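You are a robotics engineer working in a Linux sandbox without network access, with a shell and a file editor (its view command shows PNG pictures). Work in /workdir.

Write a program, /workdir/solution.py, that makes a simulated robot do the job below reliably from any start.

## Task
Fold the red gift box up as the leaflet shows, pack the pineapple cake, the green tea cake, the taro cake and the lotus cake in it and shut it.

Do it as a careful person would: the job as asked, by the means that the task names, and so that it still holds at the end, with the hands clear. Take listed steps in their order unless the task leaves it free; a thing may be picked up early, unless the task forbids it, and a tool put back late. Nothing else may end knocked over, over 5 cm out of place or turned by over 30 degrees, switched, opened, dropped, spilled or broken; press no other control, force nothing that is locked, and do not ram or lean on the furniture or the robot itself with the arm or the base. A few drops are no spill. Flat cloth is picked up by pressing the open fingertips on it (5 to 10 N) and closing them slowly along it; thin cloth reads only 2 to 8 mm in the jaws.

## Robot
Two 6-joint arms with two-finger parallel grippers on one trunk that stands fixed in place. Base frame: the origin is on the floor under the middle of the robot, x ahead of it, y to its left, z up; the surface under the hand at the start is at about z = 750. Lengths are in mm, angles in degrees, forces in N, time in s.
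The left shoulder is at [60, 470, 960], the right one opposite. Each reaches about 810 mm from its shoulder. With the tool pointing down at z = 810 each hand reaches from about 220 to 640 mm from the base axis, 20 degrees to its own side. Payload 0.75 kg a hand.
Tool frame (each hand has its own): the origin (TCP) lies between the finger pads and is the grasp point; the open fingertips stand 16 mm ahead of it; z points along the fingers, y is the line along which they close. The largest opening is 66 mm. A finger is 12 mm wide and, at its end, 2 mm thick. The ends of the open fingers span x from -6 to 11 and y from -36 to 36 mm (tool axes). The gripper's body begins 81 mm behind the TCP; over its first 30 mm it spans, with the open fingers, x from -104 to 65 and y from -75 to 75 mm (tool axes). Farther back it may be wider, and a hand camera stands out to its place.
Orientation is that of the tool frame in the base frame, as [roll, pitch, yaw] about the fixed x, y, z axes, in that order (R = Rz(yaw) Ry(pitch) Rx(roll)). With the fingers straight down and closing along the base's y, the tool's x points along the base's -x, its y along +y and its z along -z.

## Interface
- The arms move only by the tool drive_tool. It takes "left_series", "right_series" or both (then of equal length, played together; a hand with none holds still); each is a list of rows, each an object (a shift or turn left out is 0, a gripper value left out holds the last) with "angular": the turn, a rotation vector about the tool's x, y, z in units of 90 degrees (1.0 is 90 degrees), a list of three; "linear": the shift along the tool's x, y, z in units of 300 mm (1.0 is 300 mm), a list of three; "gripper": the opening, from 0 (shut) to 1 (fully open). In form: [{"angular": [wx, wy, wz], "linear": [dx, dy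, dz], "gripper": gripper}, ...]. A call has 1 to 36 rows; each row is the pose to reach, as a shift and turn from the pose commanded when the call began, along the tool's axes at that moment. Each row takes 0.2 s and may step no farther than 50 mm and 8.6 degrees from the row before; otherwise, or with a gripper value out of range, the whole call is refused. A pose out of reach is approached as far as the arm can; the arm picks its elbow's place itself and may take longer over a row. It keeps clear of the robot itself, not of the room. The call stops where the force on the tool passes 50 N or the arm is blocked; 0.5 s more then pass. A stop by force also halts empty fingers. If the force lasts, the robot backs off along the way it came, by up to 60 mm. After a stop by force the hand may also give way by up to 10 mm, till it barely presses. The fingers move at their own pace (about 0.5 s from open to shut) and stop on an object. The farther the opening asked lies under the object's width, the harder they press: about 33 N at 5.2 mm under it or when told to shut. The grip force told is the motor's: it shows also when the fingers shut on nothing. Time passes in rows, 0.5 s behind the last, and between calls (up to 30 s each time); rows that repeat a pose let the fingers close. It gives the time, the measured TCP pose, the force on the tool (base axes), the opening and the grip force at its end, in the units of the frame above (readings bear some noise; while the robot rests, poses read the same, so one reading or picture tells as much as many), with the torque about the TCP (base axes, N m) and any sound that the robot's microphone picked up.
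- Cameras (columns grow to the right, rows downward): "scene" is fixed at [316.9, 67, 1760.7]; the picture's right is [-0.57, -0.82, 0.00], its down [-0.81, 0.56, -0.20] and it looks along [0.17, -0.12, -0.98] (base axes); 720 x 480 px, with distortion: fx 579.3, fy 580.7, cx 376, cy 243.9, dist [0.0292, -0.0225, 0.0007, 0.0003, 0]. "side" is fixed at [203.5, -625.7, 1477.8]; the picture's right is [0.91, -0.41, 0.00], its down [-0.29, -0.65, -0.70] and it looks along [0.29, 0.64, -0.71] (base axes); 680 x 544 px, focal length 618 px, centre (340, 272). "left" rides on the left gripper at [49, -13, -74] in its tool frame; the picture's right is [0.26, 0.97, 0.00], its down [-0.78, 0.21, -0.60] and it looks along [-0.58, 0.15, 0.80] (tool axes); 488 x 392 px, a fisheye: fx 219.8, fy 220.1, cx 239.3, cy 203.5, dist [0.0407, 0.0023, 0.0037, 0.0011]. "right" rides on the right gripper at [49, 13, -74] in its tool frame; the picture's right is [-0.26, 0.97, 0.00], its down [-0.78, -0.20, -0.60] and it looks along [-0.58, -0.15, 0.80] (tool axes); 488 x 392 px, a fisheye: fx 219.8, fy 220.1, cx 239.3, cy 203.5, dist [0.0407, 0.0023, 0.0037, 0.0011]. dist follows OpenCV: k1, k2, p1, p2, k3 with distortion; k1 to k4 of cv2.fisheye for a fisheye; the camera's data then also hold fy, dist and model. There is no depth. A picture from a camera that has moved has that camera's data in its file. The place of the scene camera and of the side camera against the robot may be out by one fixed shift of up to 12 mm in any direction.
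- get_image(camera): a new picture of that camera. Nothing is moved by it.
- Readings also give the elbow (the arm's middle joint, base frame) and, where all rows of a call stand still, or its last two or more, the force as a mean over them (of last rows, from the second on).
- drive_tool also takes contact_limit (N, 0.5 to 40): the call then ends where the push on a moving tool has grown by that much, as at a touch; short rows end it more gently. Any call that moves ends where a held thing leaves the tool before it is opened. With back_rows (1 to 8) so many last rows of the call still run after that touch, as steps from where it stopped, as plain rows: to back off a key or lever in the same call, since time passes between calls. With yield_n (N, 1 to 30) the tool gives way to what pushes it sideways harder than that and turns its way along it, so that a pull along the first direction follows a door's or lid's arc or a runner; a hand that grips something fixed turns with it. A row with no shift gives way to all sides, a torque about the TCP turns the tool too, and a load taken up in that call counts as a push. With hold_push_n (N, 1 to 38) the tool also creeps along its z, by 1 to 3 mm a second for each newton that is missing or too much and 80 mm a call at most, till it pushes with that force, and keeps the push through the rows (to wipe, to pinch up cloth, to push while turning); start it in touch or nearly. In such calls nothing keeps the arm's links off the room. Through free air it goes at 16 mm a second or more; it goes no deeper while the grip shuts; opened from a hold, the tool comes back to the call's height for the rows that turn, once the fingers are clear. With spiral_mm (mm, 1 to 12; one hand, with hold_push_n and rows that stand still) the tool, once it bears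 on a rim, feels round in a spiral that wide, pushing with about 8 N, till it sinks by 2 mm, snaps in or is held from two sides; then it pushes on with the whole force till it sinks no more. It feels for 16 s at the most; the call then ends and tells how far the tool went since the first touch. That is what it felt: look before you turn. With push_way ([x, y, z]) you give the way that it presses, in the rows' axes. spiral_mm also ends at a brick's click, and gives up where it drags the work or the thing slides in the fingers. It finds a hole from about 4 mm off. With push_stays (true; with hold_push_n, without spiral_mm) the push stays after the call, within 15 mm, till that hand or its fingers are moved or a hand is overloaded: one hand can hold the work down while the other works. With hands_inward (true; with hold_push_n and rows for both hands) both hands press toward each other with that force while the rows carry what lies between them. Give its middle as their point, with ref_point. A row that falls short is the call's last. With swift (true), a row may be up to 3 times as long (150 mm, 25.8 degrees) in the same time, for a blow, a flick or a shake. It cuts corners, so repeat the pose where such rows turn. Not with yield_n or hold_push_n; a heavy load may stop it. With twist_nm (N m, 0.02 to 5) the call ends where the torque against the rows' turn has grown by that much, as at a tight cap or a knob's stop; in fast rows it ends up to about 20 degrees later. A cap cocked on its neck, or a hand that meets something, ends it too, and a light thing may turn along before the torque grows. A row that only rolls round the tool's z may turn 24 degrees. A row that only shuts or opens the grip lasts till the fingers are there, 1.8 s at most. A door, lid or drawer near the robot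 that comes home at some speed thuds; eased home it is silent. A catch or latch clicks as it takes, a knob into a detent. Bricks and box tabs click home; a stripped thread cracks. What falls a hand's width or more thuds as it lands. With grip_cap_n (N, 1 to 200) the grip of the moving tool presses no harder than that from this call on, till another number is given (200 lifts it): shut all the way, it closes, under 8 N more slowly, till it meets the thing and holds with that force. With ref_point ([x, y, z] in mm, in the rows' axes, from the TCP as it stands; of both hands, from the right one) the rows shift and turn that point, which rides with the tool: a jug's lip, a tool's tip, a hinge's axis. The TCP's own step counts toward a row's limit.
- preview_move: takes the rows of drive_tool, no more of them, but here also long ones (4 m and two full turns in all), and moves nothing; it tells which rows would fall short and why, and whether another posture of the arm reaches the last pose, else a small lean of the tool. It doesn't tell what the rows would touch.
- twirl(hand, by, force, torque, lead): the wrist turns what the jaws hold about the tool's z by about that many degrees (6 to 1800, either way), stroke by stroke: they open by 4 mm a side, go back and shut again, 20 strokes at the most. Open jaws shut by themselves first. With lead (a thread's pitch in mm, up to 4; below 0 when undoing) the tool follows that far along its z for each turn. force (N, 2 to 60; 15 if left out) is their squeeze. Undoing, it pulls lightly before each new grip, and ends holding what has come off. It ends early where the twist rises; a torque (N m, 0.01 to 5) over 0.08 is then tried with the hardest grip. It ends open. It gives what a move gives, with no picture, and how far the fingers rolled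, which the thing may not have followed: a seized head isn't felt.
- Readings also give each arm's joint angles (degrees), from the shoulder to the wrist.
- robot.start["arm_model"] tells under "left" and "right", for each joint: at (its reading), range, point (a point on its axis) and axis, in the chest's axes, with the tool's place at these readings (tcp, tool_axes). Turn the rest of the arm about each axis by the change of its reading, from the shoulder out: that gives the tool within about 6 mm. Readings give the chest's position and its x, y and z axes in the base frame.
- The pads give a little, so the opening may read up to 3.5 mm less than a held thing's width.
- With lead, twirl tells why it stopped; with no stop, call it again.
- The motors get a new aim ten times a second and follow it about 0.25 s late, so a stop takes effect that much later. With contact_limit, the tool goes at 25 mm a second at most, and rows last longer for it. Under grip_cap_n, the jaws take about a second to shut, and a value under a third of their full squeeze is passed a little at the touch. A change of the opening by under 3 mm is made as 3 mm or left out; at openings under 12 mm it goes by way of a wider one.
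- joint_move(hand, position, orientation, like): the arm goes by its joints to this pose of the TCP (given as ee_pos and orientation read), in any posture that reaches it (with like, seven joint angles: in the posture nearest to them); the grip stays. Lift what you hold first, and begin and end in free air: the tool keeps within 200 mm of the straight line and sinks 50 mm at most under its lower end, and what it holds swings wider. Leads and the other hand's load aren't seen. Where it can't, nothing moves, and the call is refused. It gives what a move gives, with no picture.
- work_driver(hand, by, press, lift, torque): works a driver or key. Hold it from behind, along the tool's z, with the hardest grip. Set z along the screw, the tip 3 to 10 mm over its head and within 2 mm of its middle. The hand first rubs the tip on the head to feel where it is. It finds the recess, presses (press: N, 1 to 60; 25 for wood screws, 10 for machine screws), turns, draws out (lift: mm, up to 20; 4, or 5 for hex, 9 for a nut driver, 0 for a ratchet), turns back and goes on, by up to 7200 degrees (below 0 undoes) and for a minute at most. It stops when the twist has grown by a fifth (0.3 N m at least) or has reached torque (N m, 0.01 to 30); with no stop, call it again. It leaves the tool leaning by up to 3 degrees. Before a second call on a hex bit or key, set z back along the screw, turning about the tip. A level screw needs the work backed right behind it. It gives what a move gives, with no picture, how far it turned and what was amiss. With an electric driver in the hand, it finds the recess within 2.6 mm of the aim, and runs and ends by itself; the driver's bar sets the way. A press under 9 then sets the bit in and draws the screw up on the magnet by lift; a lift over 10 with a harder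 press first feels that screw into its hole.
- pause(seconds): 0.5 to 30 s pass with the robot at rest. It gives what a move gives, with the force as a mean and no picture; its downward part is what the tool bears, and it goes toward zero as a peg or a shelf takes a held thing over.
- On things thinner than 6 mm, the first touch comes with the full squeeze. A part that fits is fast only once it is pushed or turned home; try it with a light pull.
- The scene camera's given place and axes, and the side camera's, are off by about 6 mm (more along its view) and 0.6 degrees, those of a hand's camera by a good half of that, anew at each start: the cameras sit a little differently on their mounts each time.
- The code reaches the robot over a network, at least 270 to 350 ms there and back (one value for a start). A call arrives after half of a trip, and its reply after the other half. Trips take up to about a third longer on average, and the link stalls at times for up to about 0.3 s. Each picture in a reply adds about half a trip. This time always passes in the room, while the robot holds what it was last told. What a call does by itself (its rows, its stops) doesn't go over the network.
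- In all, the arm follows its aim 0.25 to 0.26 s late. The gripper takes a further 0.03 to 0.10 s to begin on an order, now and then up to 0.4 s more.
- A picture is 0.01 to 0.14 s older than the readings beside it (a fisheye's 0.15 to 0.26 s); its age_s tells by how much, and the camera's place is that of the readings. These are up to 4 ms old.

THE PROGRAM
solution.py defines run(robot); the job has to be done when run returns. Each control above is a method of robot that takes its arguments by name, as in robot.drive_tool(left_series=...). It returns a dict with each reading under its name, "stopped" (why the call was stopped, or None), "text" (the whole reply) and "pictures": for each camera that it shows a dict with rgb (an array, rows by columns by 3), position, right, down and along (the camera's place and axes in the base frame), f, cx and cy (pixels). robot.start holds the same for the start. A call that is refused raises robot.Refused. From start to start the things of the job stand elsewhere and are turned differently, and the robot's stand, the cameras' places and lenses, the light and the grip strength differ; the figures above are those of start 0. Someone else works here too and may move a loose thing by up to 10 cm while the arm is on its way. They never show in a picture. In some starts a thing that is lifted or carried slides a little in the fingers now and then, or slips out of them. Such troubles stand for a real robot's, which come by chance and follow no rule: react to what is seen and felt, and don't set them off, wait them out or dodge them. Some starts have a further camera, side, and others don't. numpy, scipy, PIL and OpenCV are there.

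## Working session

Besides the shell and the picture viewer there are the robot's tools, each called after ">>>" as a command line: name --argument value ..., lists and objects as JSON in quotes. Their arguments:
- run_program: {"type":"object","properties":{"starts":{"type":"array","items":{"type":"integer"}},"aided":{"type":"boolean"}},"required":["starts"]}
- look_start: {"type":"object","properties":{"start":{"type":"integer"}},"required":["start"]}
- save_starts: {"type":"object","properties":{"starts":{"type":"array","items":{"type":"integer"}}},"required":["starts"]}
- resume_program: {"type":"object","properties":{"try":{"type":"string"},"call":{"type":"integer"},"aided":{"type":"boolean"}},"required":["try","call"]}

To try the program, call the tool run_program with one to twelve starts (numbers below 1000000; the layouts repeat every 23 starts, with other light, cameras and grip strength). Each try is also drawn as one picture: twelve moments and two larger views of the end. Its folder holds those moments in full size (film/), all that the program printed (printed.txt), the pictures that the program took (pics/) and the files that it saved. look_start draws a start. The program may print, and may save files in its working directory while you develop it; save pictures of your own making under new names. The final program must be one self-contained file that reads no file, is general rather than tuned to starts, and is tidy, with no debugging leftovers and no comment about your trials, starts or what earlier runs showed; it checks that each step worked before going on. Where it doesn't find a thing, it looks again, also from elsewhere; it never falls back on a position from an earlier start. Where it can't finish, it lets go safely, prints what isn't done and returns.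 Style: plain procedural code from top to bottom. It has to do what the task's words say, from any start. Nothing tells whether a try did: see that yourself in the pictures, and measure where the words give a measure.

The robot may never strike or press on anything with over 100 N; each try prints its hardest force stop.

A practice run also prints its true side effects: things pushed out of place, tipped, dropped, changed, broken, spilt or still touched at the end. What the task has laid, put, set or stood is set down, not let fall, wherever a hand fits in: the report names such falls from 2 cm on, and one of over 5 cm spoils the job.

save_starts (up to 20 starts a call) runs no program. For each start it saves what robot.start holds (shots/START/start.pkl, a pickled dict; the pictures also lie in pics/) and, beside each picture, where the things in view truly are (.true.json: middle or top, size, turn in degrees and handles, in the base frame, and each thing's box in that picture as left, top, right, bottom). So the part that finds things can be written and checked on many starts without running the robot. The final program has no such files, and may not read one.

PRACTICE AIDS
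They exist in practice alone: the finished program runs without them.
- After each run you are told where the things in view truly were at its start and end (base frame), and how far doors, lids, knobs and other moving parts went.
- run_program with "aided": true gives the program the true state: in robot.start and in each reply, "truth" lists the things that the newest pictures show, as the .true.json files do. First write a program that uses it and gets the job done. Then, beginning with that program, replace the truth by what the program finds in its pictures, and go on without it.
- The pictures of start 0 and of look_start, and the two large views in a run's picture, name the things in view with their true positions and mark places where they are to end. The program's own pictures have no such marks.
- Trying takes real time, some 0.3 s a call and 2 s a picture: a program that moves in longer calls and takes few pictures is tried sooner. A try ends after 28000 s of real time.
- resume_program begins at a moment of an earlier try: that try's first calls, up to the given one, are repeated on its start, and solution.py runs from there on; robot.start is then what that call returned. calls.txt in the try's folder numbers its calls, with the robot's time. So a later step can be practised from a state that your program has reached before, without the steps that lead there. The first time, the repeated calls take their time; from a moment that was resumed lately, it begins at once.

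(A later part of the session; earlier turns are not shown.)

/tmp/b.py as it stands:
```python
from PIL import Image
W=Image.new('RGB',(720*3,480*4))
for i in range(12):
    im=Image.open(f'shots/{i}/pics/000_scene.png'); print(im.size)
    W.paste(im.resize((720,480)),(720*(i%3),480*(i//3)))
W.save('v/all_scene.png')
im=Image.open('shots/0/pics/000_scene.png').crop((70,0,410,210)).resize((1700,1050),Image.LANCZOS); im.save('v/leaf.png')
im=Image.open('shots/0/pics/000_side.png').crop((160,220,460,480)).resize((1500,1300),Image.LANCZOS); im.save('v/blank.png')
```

```bash
cd /workdir/dev; cat k.py b.py m.py
```

```text
import contextlib
import itertools
import re

import numpy as np
import cv2
from scipy.optimize import least_squares
from scipy.spatial.transform import Rotation as Rot

HANDS = ("left", "right")
SIDE = {"left": 1.0, "right": -1.0}
UPPER, FORE, WRIST = np.hypot(60.0, 300.0), 300.0, 199.7
BEND = np.arctan2(60.0, 300.0)


def unit(v):
    v = np.asarray(v, float)
    return v / np.linalg.norm(v)


def turn(axis, angle):
    """Homogeneous turn by angle (radians) about axis 0, 1 or 2."""
    i, j = (axis + 1) % 3, (axis + 2) % 3
    T = np.eye(4)
    T[i, i] = T[j, j] = np.cos(angle)
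    T[j, i] = np.sin(angle)
    T[i, j] = -T[j, i]
    return T


def shift(x, y, z):
    T = np.eye(4)
    T[:3, 3] = x, y, z
    return T


def pose(R, p):
    T = np.eye(4)
    T[:3, :3], T[:3, 3] = R, p
    return T


def twist(v):
    return pose(cv2.Rodrigues(np.array(v[3:6], float))[0], v[:3])


def untwist(T):
    return np.r_[T[:3, 3], Rot.from_matrix(T[:3, :3]).as_rotvec()]


def inv(T):
    return pose(T[:3, :3].T, -T[:3, :3].T @ T[:3, 3])


def apply(T, P):
    return np.asarray(P, float) @ T[:3, :3].T + T[:3, 3]


def links(hand, q):
    """Frames after each of the six joints, then the tool frame."""
    s = SIDE[hand]
    out = [shift(60, 470 * s, 959.9) @ turn(2, -s * q[0])]
    out.append(out[-1] @ turn(1, q[1]))
    out.append(out[-1] @ shift(60, 0, 300) @ turn(1, q[2]))
    out.append(out[-1] @ turn(2, -s * q[3]))
    out.append(out[-1] @ shift(0, 0, FORE) @ turn(1, q[4]))
    out.append(out[-1] @ turn(2, -s * q[5]))
    out.append(out[-1] @ shift(0, 0, WRIST))
    return out


def solve_joints(hand, T):
    """Joint angles for a tool pose, elbow up and wrist bent down; None if out of reach."""
    s = SIDE[hand]
    w = apply(T, [0, 0, -WRIST]) - [60, 470 * s, 959.9]
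    d = np.linalg.norm(w)
    if d > UPPER + FORE - 0.5:
        return None
    q0 = -s * np.arctan2(w[1], w[0])
    q1 = np.arctan2(np.hypot(w[0], w[1]), w[2]) - np.arccos((UPPER ** 2 + d * d - FORE ** 2) / (2 * UPPER * d)) - BEND
    q2 = np.arccos((d * d - UPPER ** 2 - FORE ** 2) / (2 * UPPER * FORE)) + BEND
    M = (turn(2, -s * q0) @ turn(1, q1 + q2))[:3, :3].T @ T[:3, :3]
    return np.array([q0, q1, q2, -s * np.arctan2(M[1, 2], M[0, 2]), np.arccos(np.clip(M[2, 2], -1, 1)),
                     -s * np.arctan2(M[2, 1], -M[2, 0])])


def read_pose(reply, hand):
    return pose(Rot.from_euler("xyz", reply[hand + "_orientation"], degrees=True).as_matrix(), reply[hand + "_ee_pos"])


def read_joints(reply, hand):
    return np.radians(np.delete(reply[hand + "_joint angles"], 2))


def camera_pose(pic):
    R = Rot.from_matrix(np.c_[pic["right"], pic["down"], pic["along"]]).as_matrix()
    return pose(R, pic["position"])


def project(pic, P):
    """Pixels of points given in the camera's own axes."""
    x, y, z = P[..., 0], P[..., 1], P[..., 2]
    k = pic.get("dist")
    if pic.get("model") == "fisheye":
        r = np.hypot(x, y) + 1e-9
        t = np.arctan2(r, z)
        g = t * np.polyval([k[3], k[2], k[1], k[0], 1], t * t) / r
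        a, b = x * g, y * g
    else:
        z = np.maximum(z, 1.0)
        a, b = x / z, y / z
        if k is not None:
            r2 = np.minimum(a * a + b * b, 1.5)
            g = np.polyval([k[4], k[1], k[0], 1], r2)
            a, b = (a * g + 2 * k[2] * a * b + k[3] * (r2 + 2 * a * a),
                    b * g + k[2] * (r2 + 2 * b * b) + 2 * k[3] * a * b)
    return np.stack([pic["cx"] + pic["f"] * a, pic["cy"] + pic.get("fy", pic["f"]) * b], -1)


# ---------------------------------------------------------------- the box

def mirrored(half):
    return half + [(-u, v) for u, v in half[::-1]]


def make_panels():
    """name -> (parent, axis of the crease, its sense, its place, outline in the flat blank)."""
    notch = [(11 * np.sin(a), -107 + 11 * np.cos(a)) for a in np.radians([10, 30, 50, 70, 90])]
    panels = {
        "floor": (None, 0, 0, 0, mirrored([(88.3, -54), (88.3, 54)])),
        "front": ("floor", 0, -1, -54, mirrored(notch + [(85, -107), (85, -54)])),
        "back": ("floor", 0, 1, 54, mirrored([(85, 54), (85, 107)])),
        "lid": ("back", 0, 1, 107, mirrored([(77, 107), (77, 211.4)])),
        "tuck": ("lid", 0, 1, 211.4, mirrored([(72, 211.4), (72, 238), (69.7, 246), (65, 252.5), (58, 256.7), (50, 258)])),
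    }
    ear = [(85, 56), (131, 57), (135, 61), (135, 88.5), (110, 103), (85, 104.5)]
    wing = [(77, 108.5), (89, 113), (99, 121), (110, 135), (120.5, 154), (120.5, 189.5), (77, 204.5)]
    for s, n in ((1, "+"), (-1, "-")):
        for name, parent, at, outline in (
                ("outer", "floor", 88.3, [(88.3, -55), (142, -55), (142, 55), (88.3, 55)]),
                ("top", "outer" + n, 141.3, [(141.3, -51), (148.1, -51), (148.1, 51), (141.3, 51)]),
                ("inner", "top" + n, 148.1, [(148.1, -51), (199.3, -48), (199.3, 48), (148.1, 51)]),
                ("fear", "front", 85, [(u, -v) for u, v in ear[::-1]]),
                ("bear", "back", 85, ear),
                ("wing", "lid", 77, wing)):
            panels[name + n] = (parent, 1, -s, s * at, [(s * u, v) for u, v in outline[::s]])
    return panels


PANELS = make_panels()
CARD = 3.0


def panel_frames(folds):
    """Where each panel of the flat blank lies in the box's frame, for fold angles in degrees."""
    frames = {}
    for name, (parent, axis, sense, at, _) in PANELS.items():
        if parent is None:
            frames[name] = np.eye(4)
            continue
        p = np.array([at * axis, at * (1 - axis), CARD / 2])
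        frames[name] = frames[parent] @ shift(*p) @ turn(axis, sense * np.radians(folds.get(name, 0))) @ shift(*-p)
    return frames


def make_rims():
    """name -> points along the panel's outline and the outward direction at each."""
    rims = {}
    for name, panel in PANELS.items():
        corners = np.array(panel[4], float)
        points, normals, dense = [], [], []
        for a, b in zip(corners, np.roll(corners, -1, 0)):
            n = max(1, int(np.linalg.norm(b - a) / 5))
            d = unit(b - a)
            points += [np.r_[a + (b - a) * (i + 0.5) / n, 0] for i in range(n)]
            dense += [np.r_[a + (b - a) * i / n, 0] for i in range(n)]
            normals += [[d[1], -d[0], 0]] * n
        rims[name] = np.array(points), np.array(normals), np.array(dense)
    return rims


RIMS = make_rims()


def silhouette(pic, view, folds):
    """Rim points of the model that lie on its outline in the picture: panel, point, pixel, outward direction."""
    frames = panel_frames(folds)
    h, w = pic["rgb"].shape[:2]
    mask = np.zeros((h, w), np.uint8)
    names, points, pixels, normals = [], [], [], []
    for name, (P, N, dense) in RIMS.items():
        T = view @ frames[name]
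        for z in (0, CARD / 2, CARD):
            cv2.fillPoly(mask, [np.round(project(pic, apply(T, dense + [0, 0, z])) * 8).astype(np.int32)], 1, shift=3)
        low, high = project(pic, apply(T, P)), project(pic, apply(T, P + [0, 0, CARD]))
        along = project(pic, apply(T, P + np.cross([0, 0, 1], N))) - low
        n = np.c_[along[:, 1], -along[:, 0]] / (np.linalg.norm(along, axis=1)[:, None] + 1e-9)
        n *= np.sign(np.sum(n * (project(pic, apply(T, P + N)) - low), 1))[:, None]
        upper = np.sum((high - low) * n, 1) > 0
        names += [name] * len(P)
        points.append(P + np.outer(upper, [0, 0, CARD]))
        pixels.append(np.where(upper[:, None], high, low))
        normals.append(n)
    names, points, pixels, normals = np.array(names), np.vstack(points), np.vstack(pixels), np.vstack(normals)
    keep = np.all((pixels > 6) & (pixels < [w - 7, h - 7]), 1)
    for step in (2, 4):
        at = np.clip(np.round(pixels + step * normals).astype(int), 0, [w - 1, h - 1])
        keep &= mask[at[:, 1], at[:, 0]] == 0
    return names[keep], points[keep], pixels[keep], normals[keep], mask


def redness(pic):
    """How much of each pixel is red card (0 to 1), and its brightness against the table's."""
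    if "red" not in pic:
        rgb = cv2.GaussianBlur(pic["rgb"].astype(np.float32), (0, 0), 0.7)
        low = rgb.min(2)
        pale = rgb[(low > 0.55 * rgb.max(2)) & (low > 0.7 * np.percentile(low, 98))]
        rgb /= np.median(pale, 0) if len(pale) > 50 else 160.0
        rest = np.maximum(rgb[..., 1], 0.5 * (rgb[..., 1] + rgb[..., 2]))
        pic["even"] = rgb
        pic["red"] = (rgb[..., 0] - rest) / (rgb[..., 0] + rest + 0.15)
    return pic["red"], pic["even"]


def find_edges(pic, pixels, normals, reach):
    """For each outline point, how far outward the card really ends; NaN where that isn't seen."""
    red, even = redness(pic)
    steps = np.arange(-reach - 3, reach + 3.01, 0.5)
    at = (pixels[:, None] + steps[None, :, None] * normals[:, None]).astype(np.float32)
    r = cv2.remap(red, at[..., 0], at[..., 1], cv2.INTER_LINEAR)
    g = cv2.remap(even[..., 1], at[..., 0], at[..., 1], cv2.INTER_LINEAR)
    slope = g[:, 7:-5] - g[:, 5:-7]
    good = (r[:, 1:-11] > 0.2) & (r[:, 11:-1] < 0.14) & (g[:, 11:-1] > 0.55) & (slope > 0.04)
    good &= (slope >= g[:, 8:-4] - g[:, 6:-6]) & (slope >= g[:, 6:-6] - g[:, 4:-8])
    best = np.argmin(np.where(good, np.abs(steps[6:-6]) - 10 * slope, 1e3), 1)
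    rows = np.arange(len(pixels))
    a, b, c = (g[rows, best + 7 + k] - g[rows, best + 5 + k] for k in (-1, 0, 1))
    fine = 0.25 * (a - c) / np.minimum(a - 2 * b + c, -1e-6)
    return np.where(good[rows, best], steps[6:-6][best] + np.clip(fine, -0.5, 0.5), np.nan)


# ---------------------------------------------------------------- moving the arms

TIP = shift(2.5, 0, 16)
MASSES = [(1, 0.79, [20, 0, 226]), (2, 0.32, [0, 0, 106]), (3, 0.41, [0, 0, 251]), (4, 0.12, [0, 0, 47]),
          (5, 0.85, [-17, 0, 109])]
STIFFNESS = np.array([75.0, 340.0, 270.0, 70.0, 90.0, 15.0])
SAG = np.radians([0, 0.145, 0.09, 0.4, 0.3, 0])
DRAG = np.radians([0.16, 0.33, 0.42, 0.2, 0.2, 0.25])
DRAG_BY_LOAD = np.radians([0, 0.058, 0, 0, 0, 0])
HOME = np.radians([10, -5, 95, 0, 80, 0])
LOWEST = np.radians([-100, -95, 16, -160, 7, -165])
HIGHEST = np.radians([120, 67, 170, 160, 120, 165])

STATE = {}
ARM = {}


class Trouble(Exception):
    """A step could not be done."""


def jacobian(hand, q, point=None, frames=None):
    """Shift (mm) and turn of a point on the arm for each radian of each joint."""
    frames = frames or links(hand, q)
    point = (frames[6] @ TIP)[:3, 3] if point is None else point
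    axes = np.array([frames[i][:3, 1] if i in (1, 2, 4) else -SIDE[hand] * frames[i][:3, 2] for i in range(6)])
    return np.c_[np.cross(axes, point - np.array([F[:3, 3] for F in frames[:6]])), axes].T


def weight_torque(hand, q):
    frames = links(hand, q)
    return sum(-9.81e-3 * mass * jacobian(hand, q, apply(frames[k], at), frames)[2] * (np.arange(6) <= k)
               for k, mass, at in MASSES)


def tip_pose(hand, q=None):
    """Where the fingertips truly are."""
    arm = ARM[hand]
    return arm["base"] @ links(hand, (arm["q"] if q is None else q) + arm["offsets"])[6] @ TIP


def joints_for(hand, T):
    q = solve_joints(hand, inv(ARM[hand]["base"]) @ T @ inv(TIP))
    if q is None or np.any(q < LOWEST) or np.any(q > HIGHEST):
        raise Trouble("a place is out of the %s hand's reach %s" % (hand, q is not None and np.degrees(q)))
    return q - ARM[hand]["offsets"]


def note(reply):
    STATE["reply"] = reply
    for hand in HANDS:
        q = read_joints(reply, hand)
        miss = read_pose(reply, hand)[:3, 3] - links(hand, q)[6][:3, 3]
        J = jacobian(hand, q)[:3]
        ARM[hand]["q"] = q + J.T @ np.linalg.solve(J @ J.T + 1e4 * np.eye(3), miss)
    return reply


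def jump(hand, q):
    """Go to a posture by the joints. This also makes the commanded pose known again."""
    T = links(hand, q)[6]
    note(STATE["robot"].joint_move(hand=hand, position=T[:3, 3].tolist(),
                                   orientation=Rot.from_matrix(T[:3, :3]).as_euler("xyz", degrees=True).tolist()))
    ARM[hand].update(command=T, wanted=q, aim=tip_pose(hand, q), lean=np.zeros(6), trim=np.zeros(6), force=np.zeros(3),
                     guessed=False)


def command_for(hand, T, force):
    """The pose to command so that the soft arm, with its sag and friction, gets to T and pushes there."""
    arm = ARM[hand]
    q = joints_for(hand, T)
    load = weight_torque(hand, q)
    arm["lean"] = np.clip(arm["lean"] + (q - arm["wanted"]) / np.radians(0.1), -1, 1)
    arm.update(wanted=q, aim=T, force=force)
    push = jacobian(hand, q)[:3].T @ force / 1000 / STIFFNESS
    return links(hand, q - SAG * load + arm["lean"] * (DRAG + DRAG_BY_LOAD * np.abs(load)) + push + arm["trim"])[6]


def blend(A, B, t):
    step = untwist(inv(A) @ B)
    return A @ twist(step * t)


def send(commands, **options):
    """Play lists of (commanded pose, opening), one list a hand. Card that gives way in the jaws doesn't end them."""
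    count = max(len(rows) for rows in commands.values())
    queue = [{hand: rows[min(i, len(rows) - 1)] for hand, rows in commands.items()} for i in range(count)]
    while queue:
        part, series = [], {hand + "_series": [] for hand in queue[0]}
        last = {hand: ARM[hand]["command"] for hand in queue[0]}
        while queue and len(part) < 36:
            steps = [untwist(inv(last[hand]) @ queue[0][hand][0]) for hand in last]
            n = 1 + int(max(max(np.linalg.norm(v[:3]) / 45, np.linalg.norm(v[3:]) / np.radians(8)) for v in steps))
            row = {hand: (blend(last[hand], T, 1 / n), grip) for hand, (T, grip) in queue[0].items()}
            ways = {hand: untwist(inv(ARM[hand]["command"]) @ row[hand][0]) / np.repeat([300, np.pi / 2], 3) for hand in last}
            if max(np.linalg.norm(v.reshape(2, 3), axis=1).max() for v in ways.values()) > 0.97:
                break
            for hand, v in ways.items():
                series[hand + "_series"].append({"linear": v[:3].tolist(), "angular": v[3:].tolist(), "gripper": float(row[hand][1] / 66)})
                last[hand] = row[hand][0]
            part.append(row)
            queue = queue[n == 1:]
        reply = note(STATE["robot"].drive_tool(**series, **options))
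        STATE["heard"] += [line for line in reply["text"].splitlines() if "click" in line]
        for hand in last:
            ARM[hand]["command"], ARM[hand]["grip"] = part[-1][hand]
        if reply["stopped"]:
            held = {hand: (arm["command"], arm["grip"]) for hand, arm in ARM.items()}
            for hand, arm in ARM.items():
                arm.update(command=links(hand, arm["q"] - SAG * weight_torque(hand, arm["q"]))[6], guessed=True)
            slip = re.search(r"row (\d+).*held thing left", reply["stopped"])
            if STATE["carrying"] or not slip:
                raise Trouble(reply["stopped"])
            queue = [{**held, **row} for row in part[int(slip[1]) - 1:] + queue]


def route(hand, poses, speed=100, grip=None, force=(0, 0, 0)):
    """Commands along straight lines through the given fingertip poses, at a speed in mm/s."""
    arm = ARM[hand]
    poses = [arm["aim"]] + list(poses)
    steps = [untwist(inv(A) @ B) for A, B in zip(poses, poses[1:])]
    ends = np.cumsum([max(np.linalg.norm(v[:3]), 120 * np.linalg.norm(v[3:]), 1e-6) for v in steps])
    n = max(2, int(np.ceil(ends[-1] / (0.2 * speed))))
    marks = np.linspace(0, ends[-1], n + 1)[1:]
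    if ends[-1] / n > 5:
        marks = np.r_[marks[:-1], ends[-1] - np.array([0.35, 0.08, 0]) * ends[-1] / n]
    before, rows = arm["force"], []
    for k, t in enumerate(np.interp(marks, np.r_[0, ends], np.arange(len(poses)))):
        i = min(int(t), len(steps) - 1)
        push = before + (np.asarray(force) - before) * min(1, (k + 1) / 2)
        rows.append((command_for(hand, blend(poses[i], poses[i + 1], t - i), push), arm["grip"] if grip is None else grip))
    return rows


def move(hand, *poses, speed=100, grip=None, force=(0, 0, 0), **options):
    send({hand: route(hand, poses or [ARM[hand]["aim"]], speed, grip, force)}, **options)


def settle(hand, within=1.0):
    """In free air, work off what friction has left between the fingertips and their aim."""
    arm = ARM[hand]
    for _ in range(3):
        if np.linalg.norm(tip_pose(hand)[:3, 3] - arm["aim"][:3, 3]) < within:
            break
        miss = arm["wanted"] - arm["q"]
        off = np.abs(miss) * np.linalg.norm(jacobian(hand, arm["q"])[:3], axis=0) > 0.4 * within
        behind = off & (miss * arm["lean"] > 0) & (np.abs(arm["lean"]) > 0.9)
        arm["trim"] = np.clip(arm["trim"] + np.where(behind, miss, 0), -0.01, 0.01)
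        arm["lean"] = np.where(off, np.sign(miss), arm["lean"])
        move(hand)


def swing(hand, q, grip=None):
    """Commands that take the arm to a posture by its joints."""
    start = ARM[hand]["wanted"]
    n = 1 + int(np.max(np.abs(q - start)) / np.radians(5))
    ARM[hand]["trim"] = np.zeros(6)
    return route(hand, [tip_pose(hand, start + (q - start) * (i + 1) / n) for i in range(n)], 170, grip)


def straight(hand, T):
    """Poses on the straight line to T, turned the way round that the wrist can go."""
    ends = ARM[hand]["aim"][:3, 3], T[:3, 3]
    postures = np.linspace(ARM[hand]["wanted"], joints_for(hand, T), 9)
    return [pose(tip_pose(hand, q)[:3, :3], p) for q, p in zip(postures, np.linspace(*ends, 9))]


def recover():
    """Let go, draw both hands back from whatever they touch, and take up the home posture."""
    for hand in HANDS:
        ARM[hand].update(wanted=ARM[hand]["q"], aim=tip_pose(hand), force=np.zeros(3))
    if STATE["carrying"]:
        (hand, T), STATE["carrying"] = STATE["carrying"], None
        with contextlib.suppress(Trouble, STATE["robot"].Refused):
            if STATE["reply"][hand + "_grip_width"] > 15:
                move(hand, shift(0, 0, 75 + (T - tip_pose(hand))[2, 3]) @ tip_pose(hand))
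                move(hand, *straight(hand, shift(0, 0, 75) @ T), T)
    widths = {hand: STATE["reply"][hand + "_grip_width"] for hand in HANDS}
    for back in (0, 70):
        for hand in HANDS:
            with contextlib.suppress(Trouble, STATE["robot"].Refused):
                T = ARM[hand]["aim"]
                if T[2, 3] < 960:
                    move(hand, shift(0, 0, 2 + back / 3) @ T @ shift(0, 0, -back), grip=min(66, widths[hand] + 22) * (widths[hand] > 0.7))
    for hand in HANDS:
        jump(hand, HOME)
    send({hand: swing(hand, HOME, 66) for hand in HANDS}, grip_cap_n=200)


def begin(robot):
    STATE.update(robot=robot, heard=[], fixed={}, views=[], folds={}, cakes={}, carrying=None)
    for hand in HANDS:
        mount = inv(read_pose(robot.start, hand) @ TIP) @ camera_pose(robot.start["pictures"][hand])
        ARM[hand] = dict(base=np.eye(4), offsets=np.zeros(6), given_mount=mount, mount=mount, grip=66.0)
    for name in ("scene", "side"):
        if name in robot.start["pictures"]:
            STATE["fixed"][name] = camera_pose(robot.start["pictures"][name])
    for hand in HANDS:
        jump(hand, HOME)
```

```bash
cd /workdir/dev; cat dbg.py e12.py e19.py; cat s.sh l.sh pk.sh mk.sh; cat v.py t.py
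```

```text
# ---- debug helpers
import pickle, time, traceback
def log(*a):
    with open('log.txt','a') as f: print(*a,file=f)
np.set_printoptions(suppress=True,linewidth=200,precision=1)
SHORT={'front wall':'front','back wall':'back','lid':'lid','tuck flap':'tuck'}
for _s,_n in (('right','+'),('left','-')):
    for _a,_b in (('outer wall','outer'),('wall top','top'),('inner wall','inner'),('front ear','fear'),('back ear','bear'),('lid wing','wing')): SHORT[_s+' '+_a]=_b+_n
class Counted:
    def __init__(s,r,n=0): s.r=r; s.n=n; s.start=r.start; s.truth={}; s.Refused=getattr(r,"Refused",KeyError)
    def __getattr__(s,k):
        def f(**kw):
            s.n+=1; r=getattr(s.r,k)(**kw)
            if k in('drive_tool','joint_move','pause'):
                for l in r['text'].splitlines():
                    if not l.startswith(('clock','left_','right_','chest','left joints allow','right joints allow','stops so far')): log('   !',s.n,l)
            if k=='get_image':
                for t in r.get('truth',[]): s.truth[t['name']]=t
            return r
        return f
def checkpoint(name):
    st={k:v for k,v in STATE.items() if k not in('robot','views','pics')}
    pickle.dump((st,ARM,STATE['robot'].n),open(name+'.ck','wb')); name.isdigit() or log("CHECKPOINT",name,"call",STATE["robot"].n)
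def restore(robot,path):
    st,arm,n=pickle.load(open('/workdir/runs/'+path+'.ck','rb')); STATE.update(st); ARM.update(arm); STATE['robot']=Counted(robot,n); STATE['views']=[]; STATE['carrying']=False; STATE['talk']=0; [a.setdefault('guessed',False) for a in ARM.values()]
_k=[0]; _last={}
def peek(label,cams=('left','right','scene','side'),pics=None,extra=None):
    rb=STATE['robot']; ims=[]
    if not pics: rb.truth={}; pics=[snap(c) for c in cams if c in HANDS or c in STATE['fixed']]
    pics=[{k:v for k,v in p.items() if k not in('red','even','votes')} for p in pics]
    for p in pics:
        im=p['rgb']; c=p['name']
        if c not in HANDS:
            m=apply(inv(p['pose'])@STATE['box'],[0,30,50]); u=project(p,m); s=400/(p['f']*400/m[2])
            im=cv2.warpAffine(im,np.array([[s,0,240-s*u[0]],[0,s,196-s*u[1]]]),(480,392),flags=cv2.INTER_CUBIC)
        ims.append((255*(im/255.)**0.7).astype(np.uint8))
    im=np.ascontiguousarray(np.hstack(ims)); cv2.putText(im,'%d %s'%(_k[0],label),(5,20),0,0.7,(0,0,255),2)
    cv2.imwrite('pk%02d.png'%_k[0],im[...,::-1])
    T=rb.truth; b=T.get('red gift box')
    pickle.dump((pics,T,{k:v for k,v in STATE.items() if k in('box','folds')},{h:(tip_pose(h),ARM[h]['q'],ARM[h]['grip']) for h in HANDS},extra),open('pk%02d.pkl'%_k[0],'wb'))
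    log('#%d %s:'%(_k[0],label),' '.join('%s=%.0f'%x for x in sorted((SHORT[n[13:]],t['now']) for n,t in T.items() if 'now' in t and abs(t['now']-_last.get(n,0))>1.5)), '| box',b and '%d %d %d %d t%d'%(*b['centre'],b['yaw'],b['tilt'])); _k[0]+=1
    _last.update({n:t['now'] for n,t in T.items() if 'now' in t and abs(t['now']-_last.get(n,0))>1.5})
def where(h,label=''):
    with open('wh.pkl','ab') as f: pickle.dump((h,label,solve_joints(h,ARM[h]['command']),ARM[h]['q'],STATE['reply'][h+'_contact_force'],STATE['reply'][h+'_torque']),f)
    B=STATE['box']; r=STATE['reply']
    log('  ',label,h[0],'at',(inv(B)@tip_pose(h))[:3,3],'aim',(inv(B)@ARM[h]['aim'])[:3,3],'F',np.array(r[h+'_contact_force'])@B[:3,:3],'w',r[h+'_grip_width'])
def print(*a,**k):
    if k or str(a[:1])=="('EXC',)" or "MOCK" in globals() or "TR" in globals() or "bad" in globals(): __import__("builtins").print(*a,**k)
def run(robot):
    try: main(robot)
    except Exception: log(traceback.format_exc()); print('EXC')
    checkpoint('end')
_look=look
def look(*s):
    if 'MOCK' in globals():
        send({h:swing(h,watching(h),66) for h in HANDS}); return 1
    rb=STATE['robot']; rb.truth={}; before=(STATE['box'],dict(STATE['folds'])); t0=time.process_time(); r=_look(*s); B=STATE['box']
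    log('look %.2f (%.0fs) box'%(r,time.process_time()-t0),B[:3,3],'%.1f'%np.degrees(np.arctan2(B[1,0],B[0,0])),'moved',untwist(inv(before[0])@B)[[0,1,5]]*[1,1,57.3],' '.join('%s=%.0f'%(n,a) for n,a in sorted(STATE['folds'].items()) if abs(a)>2))
    peek('look',pics=STATE['pics'],extra=(before,s)); return r
_send0=send
def send(commands,**o):
    k=STATE.get('talk')
    if not k: return _send0(commands,**o)
    n=max(map(len,commands.values()))
    for i in range(0,n,k):
        _send0({h:r[min(i,len(r)-1):i+k] for h,r in commands.items()},**o)
        for h in commands: where(h)
        if STATE.get('cams'): peek('t',STATE['cams'])
def traced(f,show=lambda r:''):
    def g(*a,**k):
        r=f(*a,**k); log('>',f.__name__,*[x for x in a if isinstance(x,str)],show(r),'call',STATE['robot'].n); return r
    g.__name__=f.__name__; return g
_attempt=attempt
def attempt(step,*a):
    def f(*a):
        try: step(*a)
        except Exception as e: log('TROUBLE',re.sub('the force on the tool passed its|\\(the readings.*','',str(e)),[x.name+':%d'%x.lineno for x in traceback.extract_tb(e.__traceback__)[1:]]); peek('trouble'); raise
    f.__name__=step.__name__
    checkpoint('%d'%STATE['robot'].n); log(">>",STATE["robot"].n,step.__name__,*[x for x in a if isinstance(x,str)])
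    return _attempt(f,*a)
survey=traced(survey,str)
def cake_err(name,fit):
    t=STATE['robot'].truth.get(name+' cake')
    if not fit: return 'None'
    if not t: return str(fit[0][:2,3])
    return '%s err %s %.0f %s'%(fit[0][:2,3].round(),fit[0][:2,3]-t['centre'][:2],(np.degrees(np.arctan2(fit[0][1,0],fit[0][0,0]))-t['yaw']+90)%180-90,'' if fit[1]==FACES[0] else fit[1])
def lean(p): return {k:v for k,v in p.items() if k not in('red','even','votes')}
_find_cakes=find_cakes
def find_cakes(names):
    t=time.process_time(); pics=_find_cakes(names)
    log('found (%.0fs, %d pics)'%(time.process_time()-t,len(pics)),*[n[0]+cake_err(n,STATE['cakes'][n]) for n in names])
    pickle.dump(([lean(p) for p in pics],STATE['box'],STATE['robot'].truth),open('over%d.pkl'%STATE['robot'].n,'wb')); return pics
_check_cake=check_cake
def check_cake(pic,name,xy,reach=22):
    r=_check_cake(pic,name,xy,reach)
    if reach==22:
        log('  near',name,cake_err(name,r)); pickle.dump((lean(pic),name,xy,STATE['box'],STATE['robot'].truth),open('near%d.pkl'%STATE['robot'].n,'wb'))
    return r
def main(robot):
    begin(Counted(robot))
    find_blank()
    clear_bench(); log('bench',STATE['bench'][:3,3]); checkpoint('clear')
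    look()
    place_blank(); checkpoint('W')
    raise_walls()
    for h,n in zip(HANDS,'+-'): fold_ears(h,n)
    for h,n in zip(HANDS,'+-'): fold_side(h,n)
    checkpoint('built')
    press_tops(); look()
    pack_cakes()
    checkpoint('packed')
    shut_lid(); log('DONE')
def hold_ears(hand, n):
    def at(z):
        return tool([-PANELS["outer" + n][2] * 85, 0, z], -UP, -STATE["box"][0, :3])
    move(hand, at(80), at(13), grip=30)
    settle(hand)
    move(hand, grip=0, grip_cap_n=10); where(hand); peek('both',('right','scene'))
    move(hand, at(4), speed=10, force=-16 * UP); where(hand); peek('both',('right','scene'))
    move(hand, grip=0, force=-12 * UP, grip_cap_n=200); where(hand); peek('both',('right','scene'))
def main(robot):
    restore(robot,'067_start13/held')
    hand,n,far='left','+','-'
    release(other(hand))
    hold_ears(other(hand),far)
    checkpoint('held')
    roll_side(hand, n); peek('sq',('scene',))
    release(other(hand))
    send({other(hand): swing(other(hand), watching(other(hand)), 66)})
    checkpoint('sq')
    near = shift(0, 45 * SIDE[hand] - STATE["box"][1, 3], 0)
    STATE["box"] = near @ STATE["box"]
    T, corner = near @ tip_pose(hand), crease("outer" + n) @ shift(0, 0, 54)
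    move(hand, T, speed=60); peek('near',('scene','right'))
    for a in np.radians(range(10, 35, 6)):
        tipped, clicked = corner @ turn(1, -a) @ shift(-22 * np.sin(a), 0, 0) @ inv(corner) @ T, bool(STATE["heard"])
        move(hand, tipped, speed=20, force=-14 * UP); where(hand); peek('t',('scene','right'))
        if clicked: break
#!/bin/bash
# short log: s.sh [n]
/workdir/dev/l.sh ${1:-1} | grep -v "^look\|near\|CHECKP\|   ! .*stopped\|^> survey" | sed 's/^#\([0-9]*\) look:/#\1/' | awk '/^>>/{printf "%s ",$0;next}{print}' | sed 's/>> //g' | cut -c1-${2:-190}
for d in $(ls -d /workdir/runs/* | tail -${1:-1}); do echo "== $(basename $d)"; cut -c1-230 $d/log.txt | grep -v "^  File\|^ *[~^][~^]"; done
#!/bin/bash
# pk.sh [run] idx... : stack peek pictures into v/m.png
python3 - "$@" <<'P'
import sys,glob,cv2,numpy as np
a=sys.argv[1:]; run=sorted(glob.glob('/workdir/runs/*'))[-1]
if a and '_' in a[0]: run='/workdir/runs/'+a.pop(0)
fs=[f'{run}/pk{int(i):02d}.png' for i in a] or sorted(glob.glob(run+'/pk*.png'))
rows=[[]]
for f in fs:
    im=cv2.imread(f)
    if im is None: continue
    if sum(i.shape[1] for i in rows[-1])+im.shape[1]>1960: rows.append([])
    rows[-1].append(im)
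rows=[np.hstack(r) for r in rows]; w=max(r.shape[1] for r in rows)
cv2.imwrite('/workdir/v/m.png',np.vstack([np.pad(r,((0,0),(0,w-r.shape[1]),(0,0))) for r in rows]))
P
#!/bin/bash
cd /workdir/dev; cat k.py b.py m.py c.py v.py t.py $(ls -U s.py p.py l.py z.py 2>/dev/null) dbg.py $1 > ../solution.py; python3 -m py_compile ../solution.py


def votes(pic):
    """+1 where the picture shows red card, -1 where it shows the table, 0 elsewhere; at half size."""
    if "votes" not in pic:
        red, even = redness(pic)
        pic["votes"] = np.where(red > 0.22, 1, np.where(even[..., 1] > 0.5, -1, 0)).astype(np.float32)[::2, ::2]
    return pic["votes"]


OUTLINES = {name: np.vstack([np.linspace(a, b, 1 + int(np.linalg.norm(np.subtract(b, a)) / 30), endpoint=False)
                             for a, b in zip(panel[4], panel[4][1:] + panel[4][:1])]) for name, panel in PANELS.items()}


def overlap(pics, box, folds):
    """How well the model covers the red in the pictures, and no table."""
    frames = panel_frames(folds)
    points = np.vstack([apply(box @ frames[name], np.c_[P, np.full(len(P), CARD / 2)]) for name, P in OUTLINES.items()])
    cuts = np.cumsum([len(P) for P in OUTLINES.values()])[:-1]
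    score = 0.0
    for pic in pics:
        mask = np.zeros(votes(pic).shape, np.uint8)
        for part in np.split(np.round(project(pic, apply(inv(pic["pose"]), points)) * 4).astype(np.int32), cuts):
            cv2.fillPoly(mask, [part], 1, shift=3)
        score += votes(pic)[mask > 0].sum() / max((votes(pic) > 0).sum(), 1000)
    return score / len(pics)


def fit_edges(pics, box, folds, names, reaches=(8, 5, 3)):
    """Refine the box's place and the named folds on the card's outline; also gives how firmly each is fixed."""
    folds = dict(folds)
    spread = np.r_[10, 10, 0.1, [0.5 if name[:3] == "top" else 8.0 for name in names]]
    for reach in reaches:
        marks = []
        for pic in pics:
            panel, P, pixels, normals, _ = silhouette(pic, inv(pic["pose"]) @ box, folds)
            gap = find_edges(pic, pixels, normals, reach) if len(P) else np.zeros(0)
            seen = np.isfinite(gap)
            index = [list(PANELS).index(name) for name in panel[seen]]
            marks.append((pic, index, np.c_[P[seen], np.ones(seen.sum())], normals[seen], (pixels + normals * gap[:, None])[seen]))

        def misses(x):
            x = x * spread
            frames = np.array(list(panel_frames({**folds, **{n: folds.get(n, 0) + d for n, d in zip(names, x[3:])}}).values()))
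            return np.concatenate([np.sum((project(pic, np.einsum("nij,nj->ni", (inv(pic["pose"]) @ box @ level(x[0], x[1], 0, x[2]) @ frames)[index], P))
                                           - goal) * normals, 1) for pic, index, P, normals, goal in marks])

        x = np.zeros(len(spread))
        first = misses(x)
        J = np.array([misses(step) - first for step in 1e-3 * np.eye(len(x))]).T / 1e-3
        for _ in range(6):
            weight = 1 / (1 + (4 * (first + J @ x) / reach) ** 2)
            firmness = 0.25 * J.T @ (J * weight[:, None]) + np.eye(len(x))
            x = -np.linalg.solve(firmness, 0.25 * J.T @ (weight * first))
        x = x * spread
        box = box @ level(x[0], x[1], 0, x[2])
        folds.update({n: folds.get(n, 0) + d for n, d in zip(names, x[3:])})
    return box, folds, np.sqrt(np.diag(np.linalg.inv(firmness))) * spread


RANGES = {"front": (0, 108), "back": (0, 108), "lid": (-84, 96), "tuck": (-48, 108), "outer": (0, 96), "top": (0, 96),
          "inner": (0, 96), "fear": (-60, 108), "bear": (-60, 108), "wing": (-24, 108)}


def fit_box(pics, groups):
    """Bring the model into line with the pictures; each group names folds that are searched for together."""
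    box, folds = STATE["box"], dict(STATE["folds"])
    for step in (12, 6, 3):
        for names in map(str.split, groups):
            ranges = [np.arange(*RANGES[name.strip("+-")] + (6.0 * len(names),)) if step > 3 else folds[name] + np.arange(-6, 7, 3)
                      for name in names]
            old = [folds.get(name, 0) for name in names]
            best = max(itertools.product(*ranges),
                       key=lambda new: overlap(pics, box, {**folds, **dict(zip(names, new))}) - 2e-5 * np.abs(np.subtract(new, old)).sum())
            folds.update(zip(names, best))
        for _ in range(12):
            tries = [box] + [box @ level(x, y, 0, w / 150) for x, y, w in step * np.vstack([np.eye(3), -np.eye(3)])]
            best = np.argmax([overlap(pics, T, folds) for T in tries])
            if best == 0:
                break
            box = tries[best]
    STATE["box"], STATE["folds"], STATE["doubt"] = fit_edges(pics, box, folds, list(folds))
    return overlap(pics, STATE["box"], STATE["folds"])


# ---------------------------------------------------------------- placing the hands

UP, AHEAD = np.array([0, 0, 1.0]), np.array([1.0, 0, 0])


def axes(z, x):
    z = unit(z)
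    y = unit(np.cross(z, x))
    return np.c_[np.cross(y, z), y, z]


def tool(p, z, x):
    return STATE["box"] @ pose(axes(z, x), p)


HAND_CORNERS = np.array([(x, s * y, z) for s in (1, -1) for x, y, z in
                         ((-30, 75, -97), (22, 75, -97), (-107, 22, -108), (-107, 22, -152), (63, 26, -85), (0, 36, 0))])


def reachable(hand, T):
    """Whether the arm gets there, with the hand clear of the robot's own platform."""
    corners = apply(T, HAND_CORNERS)
    if np.any((corners[:, 0] < 224) & (corners[:, 2] < 860)):
        return False
    try:
        return joints_for(hand, T)[4] > np.radians(15)
    except Trouble:
        return False


def leaning(hand, p, least=20):
    """A fingertip pose at p with the hand leaning to its own side, as upright as the reach allows."""
    for tilt in range(least, 46, 5):
        for ahead in (0, 0.2, 0.4):
            T = pose(axes([ahead, -SIDE[hand] * np.tan(np.radians(tilt)), -1], -AHEAD), p)
            if reachable(hand, shift(8, -8 * SIDE[hand], -5) @ T) and reachable(hand, shift(0, 0, 40) @ T):
                return T
    return None


def watching(hand):
    """A posture beside the box from which the hand's camera sees all of it."""
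    middle = STATE["box"][:3, 3]
    eye = np.array([middle[0] - 30, middle[1] + 230 * SIDE[hand], middle[2] + 270])
    view = axes(middle + [0, 0, 30] - eye, -SIDE[hand] * AHEAD)
    return joints_for(hand, pose(view, eye) @ turn(0, np.radians(-12)) @ inv(ARM[hand]["mount"]))


def look(*groups):
    """Step back, take a picture with every camera, and bring the model of the box up to date."""
    rows = {hand: swing(hand, watching(hand), 66) for hand in HANDS}
    send({hand: rows[hand] + rows[hand][-1:] for hand in HANDS})
    for hand in HANDS:
        if ARM[hand]["guessed"]:
            jump(hand, watching(hand))
    STATE["pics"] = [snap(name) for name in HANDS + tuple(STATE["fixed"])]
    return fit_box(STATE["pics"], groups)


def find_table(pics):
    """Map how far each place lies inside the table's edge."""
    z = STATE["box"][2, 3]
    pale = sum(from_above(pic, np.float32(redness(pic)[1].min(2) > 0.6), z, 5.0) for pic in pics)
    plan = cv2.morphologyEx(np.uint8(pale > 1.5), cv2.MORPH_OPEN, np.ones((7, 7)))
    hull = cv2.fillConvexPoly(np.zeros_like(plan), cv2.convexHull(cv2.findNonZero(plan)), 1)
    STATE["table"] = 5.0 * cv2.distanceTransform(hull, cv2.DIST_L2, 5)


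def on_table(p, margin):
    return STATE["table"][np.clip(p[0] / 5, 0, 179).astype(int), np.clip(p[1] / 5 + 150, 0, 299).astype(int)] >= margin


MIDDLE = shift(0, 42, 0)


def drag_blank(goal):
    """Drag the flat blank toward a pose, with the fingertips of both hands pressed on it."""
    spots = [(u, v) for v, wide in ((-80, 110), (-30, 180), (30, 180), (80, 110), (130, 70), (175, 100), (235, 50))
             for u in np.linspace(-wide, wide, 1 + wide // 20)]
    start = STATE["box"] @ MIDDLE
    way = untwist(inv(start) @ goal @ MIDDLE)
    for share in (1, 0.7, 0.5, 0.35, 0.2):
        path = [start @ twist(way * share * t) @ inv(MIDDLE) for t in np.linspace(0, 1, 7)]
        tracks = [np.array([apply(T, [u, v, CARD + 1]) for T in path]) for u, v in spots]
        tracks = [P for P in tracks if all(295 < p[0] < max(goal[0, 3] + 160, start[0, 3] + 60) and on_table(p, 20) for p in P)]
        usable = [[P for P in tracks if all(leaning(hand, p) is not None for p in P)] for hand in HANDS]
        pairs = [(np.min(P[:, 1] - Q[:, 1]), P, Q) for P in usable[0] for Q in usable[1]]
        apart, *pair = max(pairs, key=lambda pair: pair[0], default=[0])
        if apart > 170:
            break
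    else:
        raise Trouble("the flat box can't be reached with both hands")
    poses = {hand: [leaning(hand, p) for p in P] for hand, P in zip(HANDS, pair)}
    send({hand: swing(hand, joints_for(hand, shift(0, 0, 40) @ poses[hand][0]), 0) for hand in HANDS})
    send({hand: route(hand, poses[hand][:1], 50) + route(hand, poses[hand][:1], force=-8 * UP) for hand in HANDS})
    send({hand: [(command_for(hand, blend(A, B, t), 2 * unit(B[:3, 3] - A[:3, 3]) - 8 * UP), 0)
                 for A, B in zip(poses[hand], poses[hand][1:]) for t in (0.33, 0.67, 1)] for hand in HANDS}, contact_limit=30)
    send({hand: route(hand, [poses[hand][-1]]) + route(hand, [shift(0, 0, 40) @ poses[hand][-1]]) for hand in HANDS})
    STATE["box"] = path[-1]


def make_pushes():
    """Strokes of a fingertip against the blank's edge: its track, and the shift and turn of the blank's middle.

    Places are complex numbers in the blank's own axes; each stroke has nine steps."""
    half = [(0 - 96j, 1j), (45 - 107j, 1j), (95 - 104j, 1j), (152 - 51j, 1j), (183 - 49j, 1j), (152 + 51j, -1j), (183 + 49j, -1j),
            (0 + 258j, -1j), (38 + 258j, -1j), (135 - 72j, -1), (135 + 72j, -1), (200 - 33j, -1), (200, -1), (200 + 33j, -1),
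            (120 + 171j, -1), (72 + 223j, -1)]
    pushes = []
    for point, inward in half + [(-np.conj(point), -np.conj(inward)) for point, inward in half]:
        for slant, length in itertools.product((-0.3, 0.01, 0.3), (20, 35, 55, 80, 110, 150)):
            lever, way = point - 42j - 4 * inward, inward * np.exp(1j * slant)
            spin = (np.conj(lever) * way).imag / 115 ** 2
            turns = np.exp(1j * spin * np.linspace(0, length, 9) / abs(way + 1j * spin * lever))
            shifts = way * (turns - 1) / (1j * spin)
            pushes.append([shifts + turns * lever - 9 * inward * (np.arange(9) == 0), shifts, turns])
    return np.transpose(pushes, (1, 0, 2))


PUSHES = make_pushes()
CORNERS = np.array([complex(u, v - 42) for outline in OUTLINES.values() for u, v in outline if np.hypot(u, v - 42) > 165])


def rate_pushes(place, facing, goal, farthest):
    """For each stroke from a pose of the blank: how far from the goal it ends, its hand, its track and its end."""
    track, middle, turns = place + facing * PUSHES[0], place + facing * PUSHES[1], facing * PUSHES[2]
    miss = np.hypot(np.abs(middle[:, -1] - complex(*goal[:2, 3])), 200 * np.angle(turns[:, -1] / complex(*goal[:2, 0])))
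    free = on_table((track.real, track.imag), 15) & (track.real > 292) & (track.real < farthest + 150)
    free &= on_table((middle.real, middle.imag), 45) & (middle.real < farthest + 20)
    for top, _ in STATE["cakes"].values():
        cake = (complex(*top[:2, 3]) - middle[:, 2::2]) / turns[:, 2::2]
        free[:, 2::2] &= np.abs(cake[..., None] - CORNERS).min(2) > 45
        free &= np.abs(track - complex(*top[:2, 3])) > 60
    ease = []
    for hand in HANDS:
        ray = track - complex(60, 470 * SIDE[hand])
        outward = np.diff(np.abs(ray)) / np.abs(np.diff(ray))
        ease.append(np.minimum(0.6 - outward.max(1), (680 - np.abs(ray).max(1)) / 200))
    miss[~free.all(1) | (np.max(ease, 0) < 0)] = np.inf
    return miss, np.argmax(ease, 0), track, middle[:, -1], turns[:, -1]


def push_blank(goal):
    """Push the flat blank by its edge toward a pose, with the first of the few strokes that lead nearest."""
    start, goal = STATE["box"] @ MIDDLE, goal @ MIDDLE
    farthest = max(start[0, 3], goal[0, 3] + 25)
    miss, hands, tracks, places, facings = rate_pushes(complex(*start[:2, 3]), complex(*start[:2, 0]), goal, farthest)
    plans = beam = [(miss[i], i, places[i], facings[i]) for i in np.argsort(miss)[:max(1, np.isfinite(miss).sum())]]
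    for toll in (14, 24, 32):
        longer = []
        for _, first, *end in beam:
            further, _, _, *ends = rate_pushes(*end, goal, farthest)
            longer += [(further[i] + toll, first, ends[0][i], ends[1][i]) for i in np.argsort(further)[:6]]
        beam = sorted(longer, key=lambda plan: plan[0])[:100]
        plans = plans + beam
    best = min(plans, key=lambda plan: plan[0] + 0.1 * miss[plan[1]])[1]
    hand = HANDS[hands[best]]
    poses = [leaning(hand, [p.real, p.imag, start[2, 3] - 1]) for p in tracks[best]]
    if np.isinf(miss[best]) or any(T is None for T in poses):
        raise Trouble("the flat box is out of reach")
    send({hand: swing(hand, joints_for(hand, shift(0, 0, 40) @ poses[0]), 0), other(hand): swing(other(hand), HOME)})
    move(hand, poses[0], speed=40, force=-1.5 * UP)
    move(hand, *poses, speed=25, force=-1.5 * UP, contact_limit=20)
    move(hand, shift(0, 0, 40) @ poses[-1])
    STATE["box"] = level(places[best].real, places[best].imag, start[2, 3], np.angle(facings[best])) @ inv(MIDDLE)
```

```bash
cd /workdir/dev; cat geo.py an10.py; cat mock.py; cat ed.py
```

```text
from scipy.spatial import ConvexHull
import itertools, functools
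def _box(x,y,z): return np.array(list(itertools.product(x,y,z)),float)
def _solid(V):
    H=ConvexHull(V); pts=[]
    for s in H.simplices:
        for a,b in ((0,1),(1,2),(0,2)):
            pts+=list(np.linspace(V[s[a]],V[s[b]],2+int(np.linalg.norm(V[s[a]]-V[s[b]])/7)))
    return V,np.unique(H.equations.round(4),axis=0),np.unique(np.round(pts),axis=0),H
@functools.lru_cache(None)
def hand_parts(h,g):
    P={'bar':_box((-30,22),(-75,75),(-132,-97)),'d405':_box((-107,-62),(-22,22),(-152,-108)),'stem':_box((-62,-20),(-12,12),(-140,-110)),
       'fish':_box((38,63),(-14*SIDE[h]-12,-14*SIDE[h]+12),(-112,-85)),'motor':_box((-24,24),(-30,30),(-232,-130))}
    for s in (1,-1):
        P['fing%+d'%s]=np.vstack([_box(x,(s*g/2,s*(g/2+t)),(z,)) for x,t,z in (((-5.5,5.5),2,0),((-28,25),19,-58),((-25,22),24,-97))])
    return {k:_solid(v) for k,v in P.items()}
FOREARM=_solid(_box((-22,22),(-30,30),(0,305)))
def arm_solids(h,q,g):
    T=tip_pose(h,q); out=[(k,T,s) for k,s in hand_parts(h,round(g)).items()]
    out.append(('fore',ARM[h]['base']@links(h,q+ARM[h]['offsets'])[3],FOREARM)); return out
PSOL={n:_solid(np.array([[u,v,z] for u,v in p[4] for z in (0,3)],float)) for n,p in PANELS.items()}
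def box_solids(folds): return [(n,STATE['box']@F,PSOL[n]) for n,F in panel_frames(folds).items()]
PLAT=[('plat',np.eye(4),_solid(_box((100,200),(-550,550),(800,835))))]
def gap1(a,b):
    T=inv(b[1])@a[1]
    ca,cb=a[2][0].mean(0),b[2][0].mean(0)
    d=np.linalg.norm(apply(T,ca)-cb)-np.linalg.norm(a[2][0]-ca,axis=1).max()-np.linalg.norm(b[2][0]-cb,axis=1).max()
    if d>30: return d
    return min((apply(T,a[2][2])@b[2][1][:,:3].T+b[2][1][:,3]).max(1).min(),(apply(inv(T),b[2][2])@a[2][1][:,:3].T+a[2][1][:,3]).max(1).min())
def gap(A,B): return min((round(gap1(a,b)),a[0],b[0]) for a in A for b in B)
def draw(solids,eye,size=480,span=560):
    B=STATE['box']; z=-unit(eye); x=unit(np.cross(z,[0,0,1]) if abs(z[2])<.99 else [1,0,0]); V=inv(B@pose(np.c_[x,np.cross(z,x),z],[0,20,80]))
    im=np.full((size,size,3),235,np.uint8); zb=np.full((size,size),1e9); Y,X=np.mgrid[:size,:size]
    for n,T,s in solids:
        P=apply(V@T,s[0])*size/span+[size/2,size/2,0]; col=np.array((60,60,230) if n in PANELS else (230,160,60) if n=='d405' else (60,200,60) if n=='fish' else (150,150,150))
        for tri in s[3].simplices:
            t=P[tri]; nn=np.cross(t[1]-t[0],t[2]-t[0])
            if abs(nn[2])<1e-3: continue
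            m=np.zeros((size,size),np.uint8); cv2.fillConvexPoly(m,np.round(t[:,:2]).astype(np.int32),1)
            i=np.nonzero(m); d=np.clip(t[0,2]-(nn[0]*(i[1]-t[0,0])+nn[1]*(i[0]-t[0,1]))/nn[2],t[:,2].min(),t[:,2].max()); k=d<zb[i]
            zb[i[0][k],i[1][k]]=d[k]; im[i[0][k],i[1][k]]=col*(.45+.55*abs(unit(nn)@unit([.4,.6,1])))
    im[np.abs(cv2.Laplacian(np.minimum(zb,1e3),-1))>8]=0
    return im
exec(open('/workdir/solution.py').read()); exec(open('geo.py').read()); bad=1
for h in HANDS: ARM[h]=dict(base=np.eye(4),offsets=np.zeros(6),grip=0,force=np.zeros(3))
STATE['box']=level(412,0,748,np.pi/2)
F={'front':88,'back':88,'lid':-43,'outer+':90,'top+':57,'inner+':122,'outer-':90,'top-':90,'inner-':90,'fear+':90,'fear-':90,'bear+':90,'bear-':90}
B=box_solids(F); res=[]
for v0,z0,phi in ((0,17,0),(0,28,0),(15,25,0),(25,25,0),(25,25,10)):
  S=arm_solids('left',joints_for('left',tool([86,v0,z0],[0,-np.tan(np.radians(phi)),-1],[0,1,0])),8)
  gs=gap(S,[b for b in B if b[0] in('lid','wing+','tuck','back','front')]); res=[]
  for v1,tilt,head,roll in itertools.product((-35,-22,-10),(35,42,50,56),(-12,0,12,25),(-60,-40,-20,0,20,40,60)):
    t,a=np.radians([tilt,head]); T=tool([77,v1,6],[np.sin(t)*np.cos(a),np.sin(t)*np.sin(a),-np.cos(t)],[0,1,0])@turn(2,np.radians(roll))
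    if not reachable('right',T): continue
    q=joints_for('right',T); P=arm_solids('right',q,0)
    g=gap(S,P)
    if g[0]<4: continue
    gb=gap(P,[b for b in B if b[0] not in('outer+','top+','inner+','fear+','bear+','floor')])
    gb=min(gb,gap([p for p in P if p[0][:4]!='fing'],B[:1]))
    res.append((min(g[0],gb[0]),v1,tilt,head,roll,g,gb,np.degrees(q[3:]).round()))
  print(v0,z0,phi,gs)
  for r in sorted(res,key=lambda r:-r[0])[:4]: print('   ',*r)
import os,sys
os.makedirs('/tmp/mock',exist_ok=True); os.chdir('/tmp/mock')
exec(open('/workdir/solution.py').read()); exec(open('/workdir/dev/geo.py').read())
MOCK=True
class Mock:
    start={}
    def drive_tool(s,**k): return {'stopped':None,'text':''}
    pause=drive_tool
def note(r):
    for h in HANDS: ARM[h]['q']=ARM[h]['wanted']; r[h+'_contact_force']=[0,0,0]; r[h+'_grip_width']=max(2,ARM[h]['grip'])
    STATE['reply']=r
    return r
_send=send; _cf=command_for; _Q={}; _ims=[]
def command_for(h,T,f):
    C=_cf(h,T,f); _Q[C.tobytes()]=ARM[h]['wanted']; return C
def send(commands,**o):
    n=max(map(len,commands.values())); worst={}
    for i in sorted(set(range(0,n,2))|{n-1}):
        S={}
        for h in HANDS:
            if h in commands: C,g=commands[h][min(i,len(commands[h])-1)]; S[h]=arm_solids(h,_Q[C.tobytes()],g)
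            else: S[h]=arm_solids(h,ARM[h]['wanted'],ARM[h]['grip'])
        res={'hands':(gap(S['left'],S['right']),10)}
        for h in commands:
            res['plat '+h]=(gap(S[h],PLAT),25)
            body=[s for s in S[h] if not s[0].startswith('fing')]
            res['table '+h]=(min((round(apply(T,s[0])[:,2].min()-STATE['box'][2,3]),k) for k,T,s in body),26)
            res['box '+h]=(gap(body,box_solids(STATE['folds'])),5)
            if any(f.name in('look','go') for f in traceback.extract_stack()): res['fing '+h]=(gap(S[h],box_solids(STATE['folds'])),10)
        for k,(g,lim) in res.items():
            if g[0]<lim and g<worst.get(k,(1e9,)): worst[k]=g+(f'{i+1}/{n}',)
    if worst: print('  WARN',[f'{f.name}:{f.lineno}' for f in traceback.extract_stack()[1:-1] if f.name not in('move',)],worst)
    _send(commands,**o)
log=print; checkpoint=lambda n:0; where=lambda *a:0
def peek(l,*a):
    if 'v' in sys.argv: print(l,*[np.degrees(ARM[h]['q']).round() for h in HANDS])
    if l in sys.argv:
        S=sum((arm_solids(h,ARM[h]['wanted'],ARM[h]['grip']) for h in HANDS),[])+box_solids(STATE['folds'])
        _ims.append(np.hstack([draw(S,e) for e in ([0,0,1],[0,-1,.25],[1,.1,.3])]))
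try: main(Mock()); print('mock ok')
except Exception: print(traceback.format_exc()[-900:])
if _ims: cv2.imwrite('/workdir/v/mock.png',np.vstack(_ims))
def sub(f,a,b):
    f='/workdir/dev/'+f; s=open(f).read(); assert s.count(a)==1,(f,a,s.count(a)); open(f,'w').write(s.replace(a,b,1))
def fn(f,name,new):
    import re
    f='/workdir/dev/'+f; s=open(f).read(); a=s.index('def %s('%name); m=re.search(r'\n\n\n',s[a:]); b=a+m.start()+1 if m else len(s)
    open(f,'w').write(s[:a]+new.strip('\n')+'\n'+s[b:] if new else s[:a-2]+s[b:])
```

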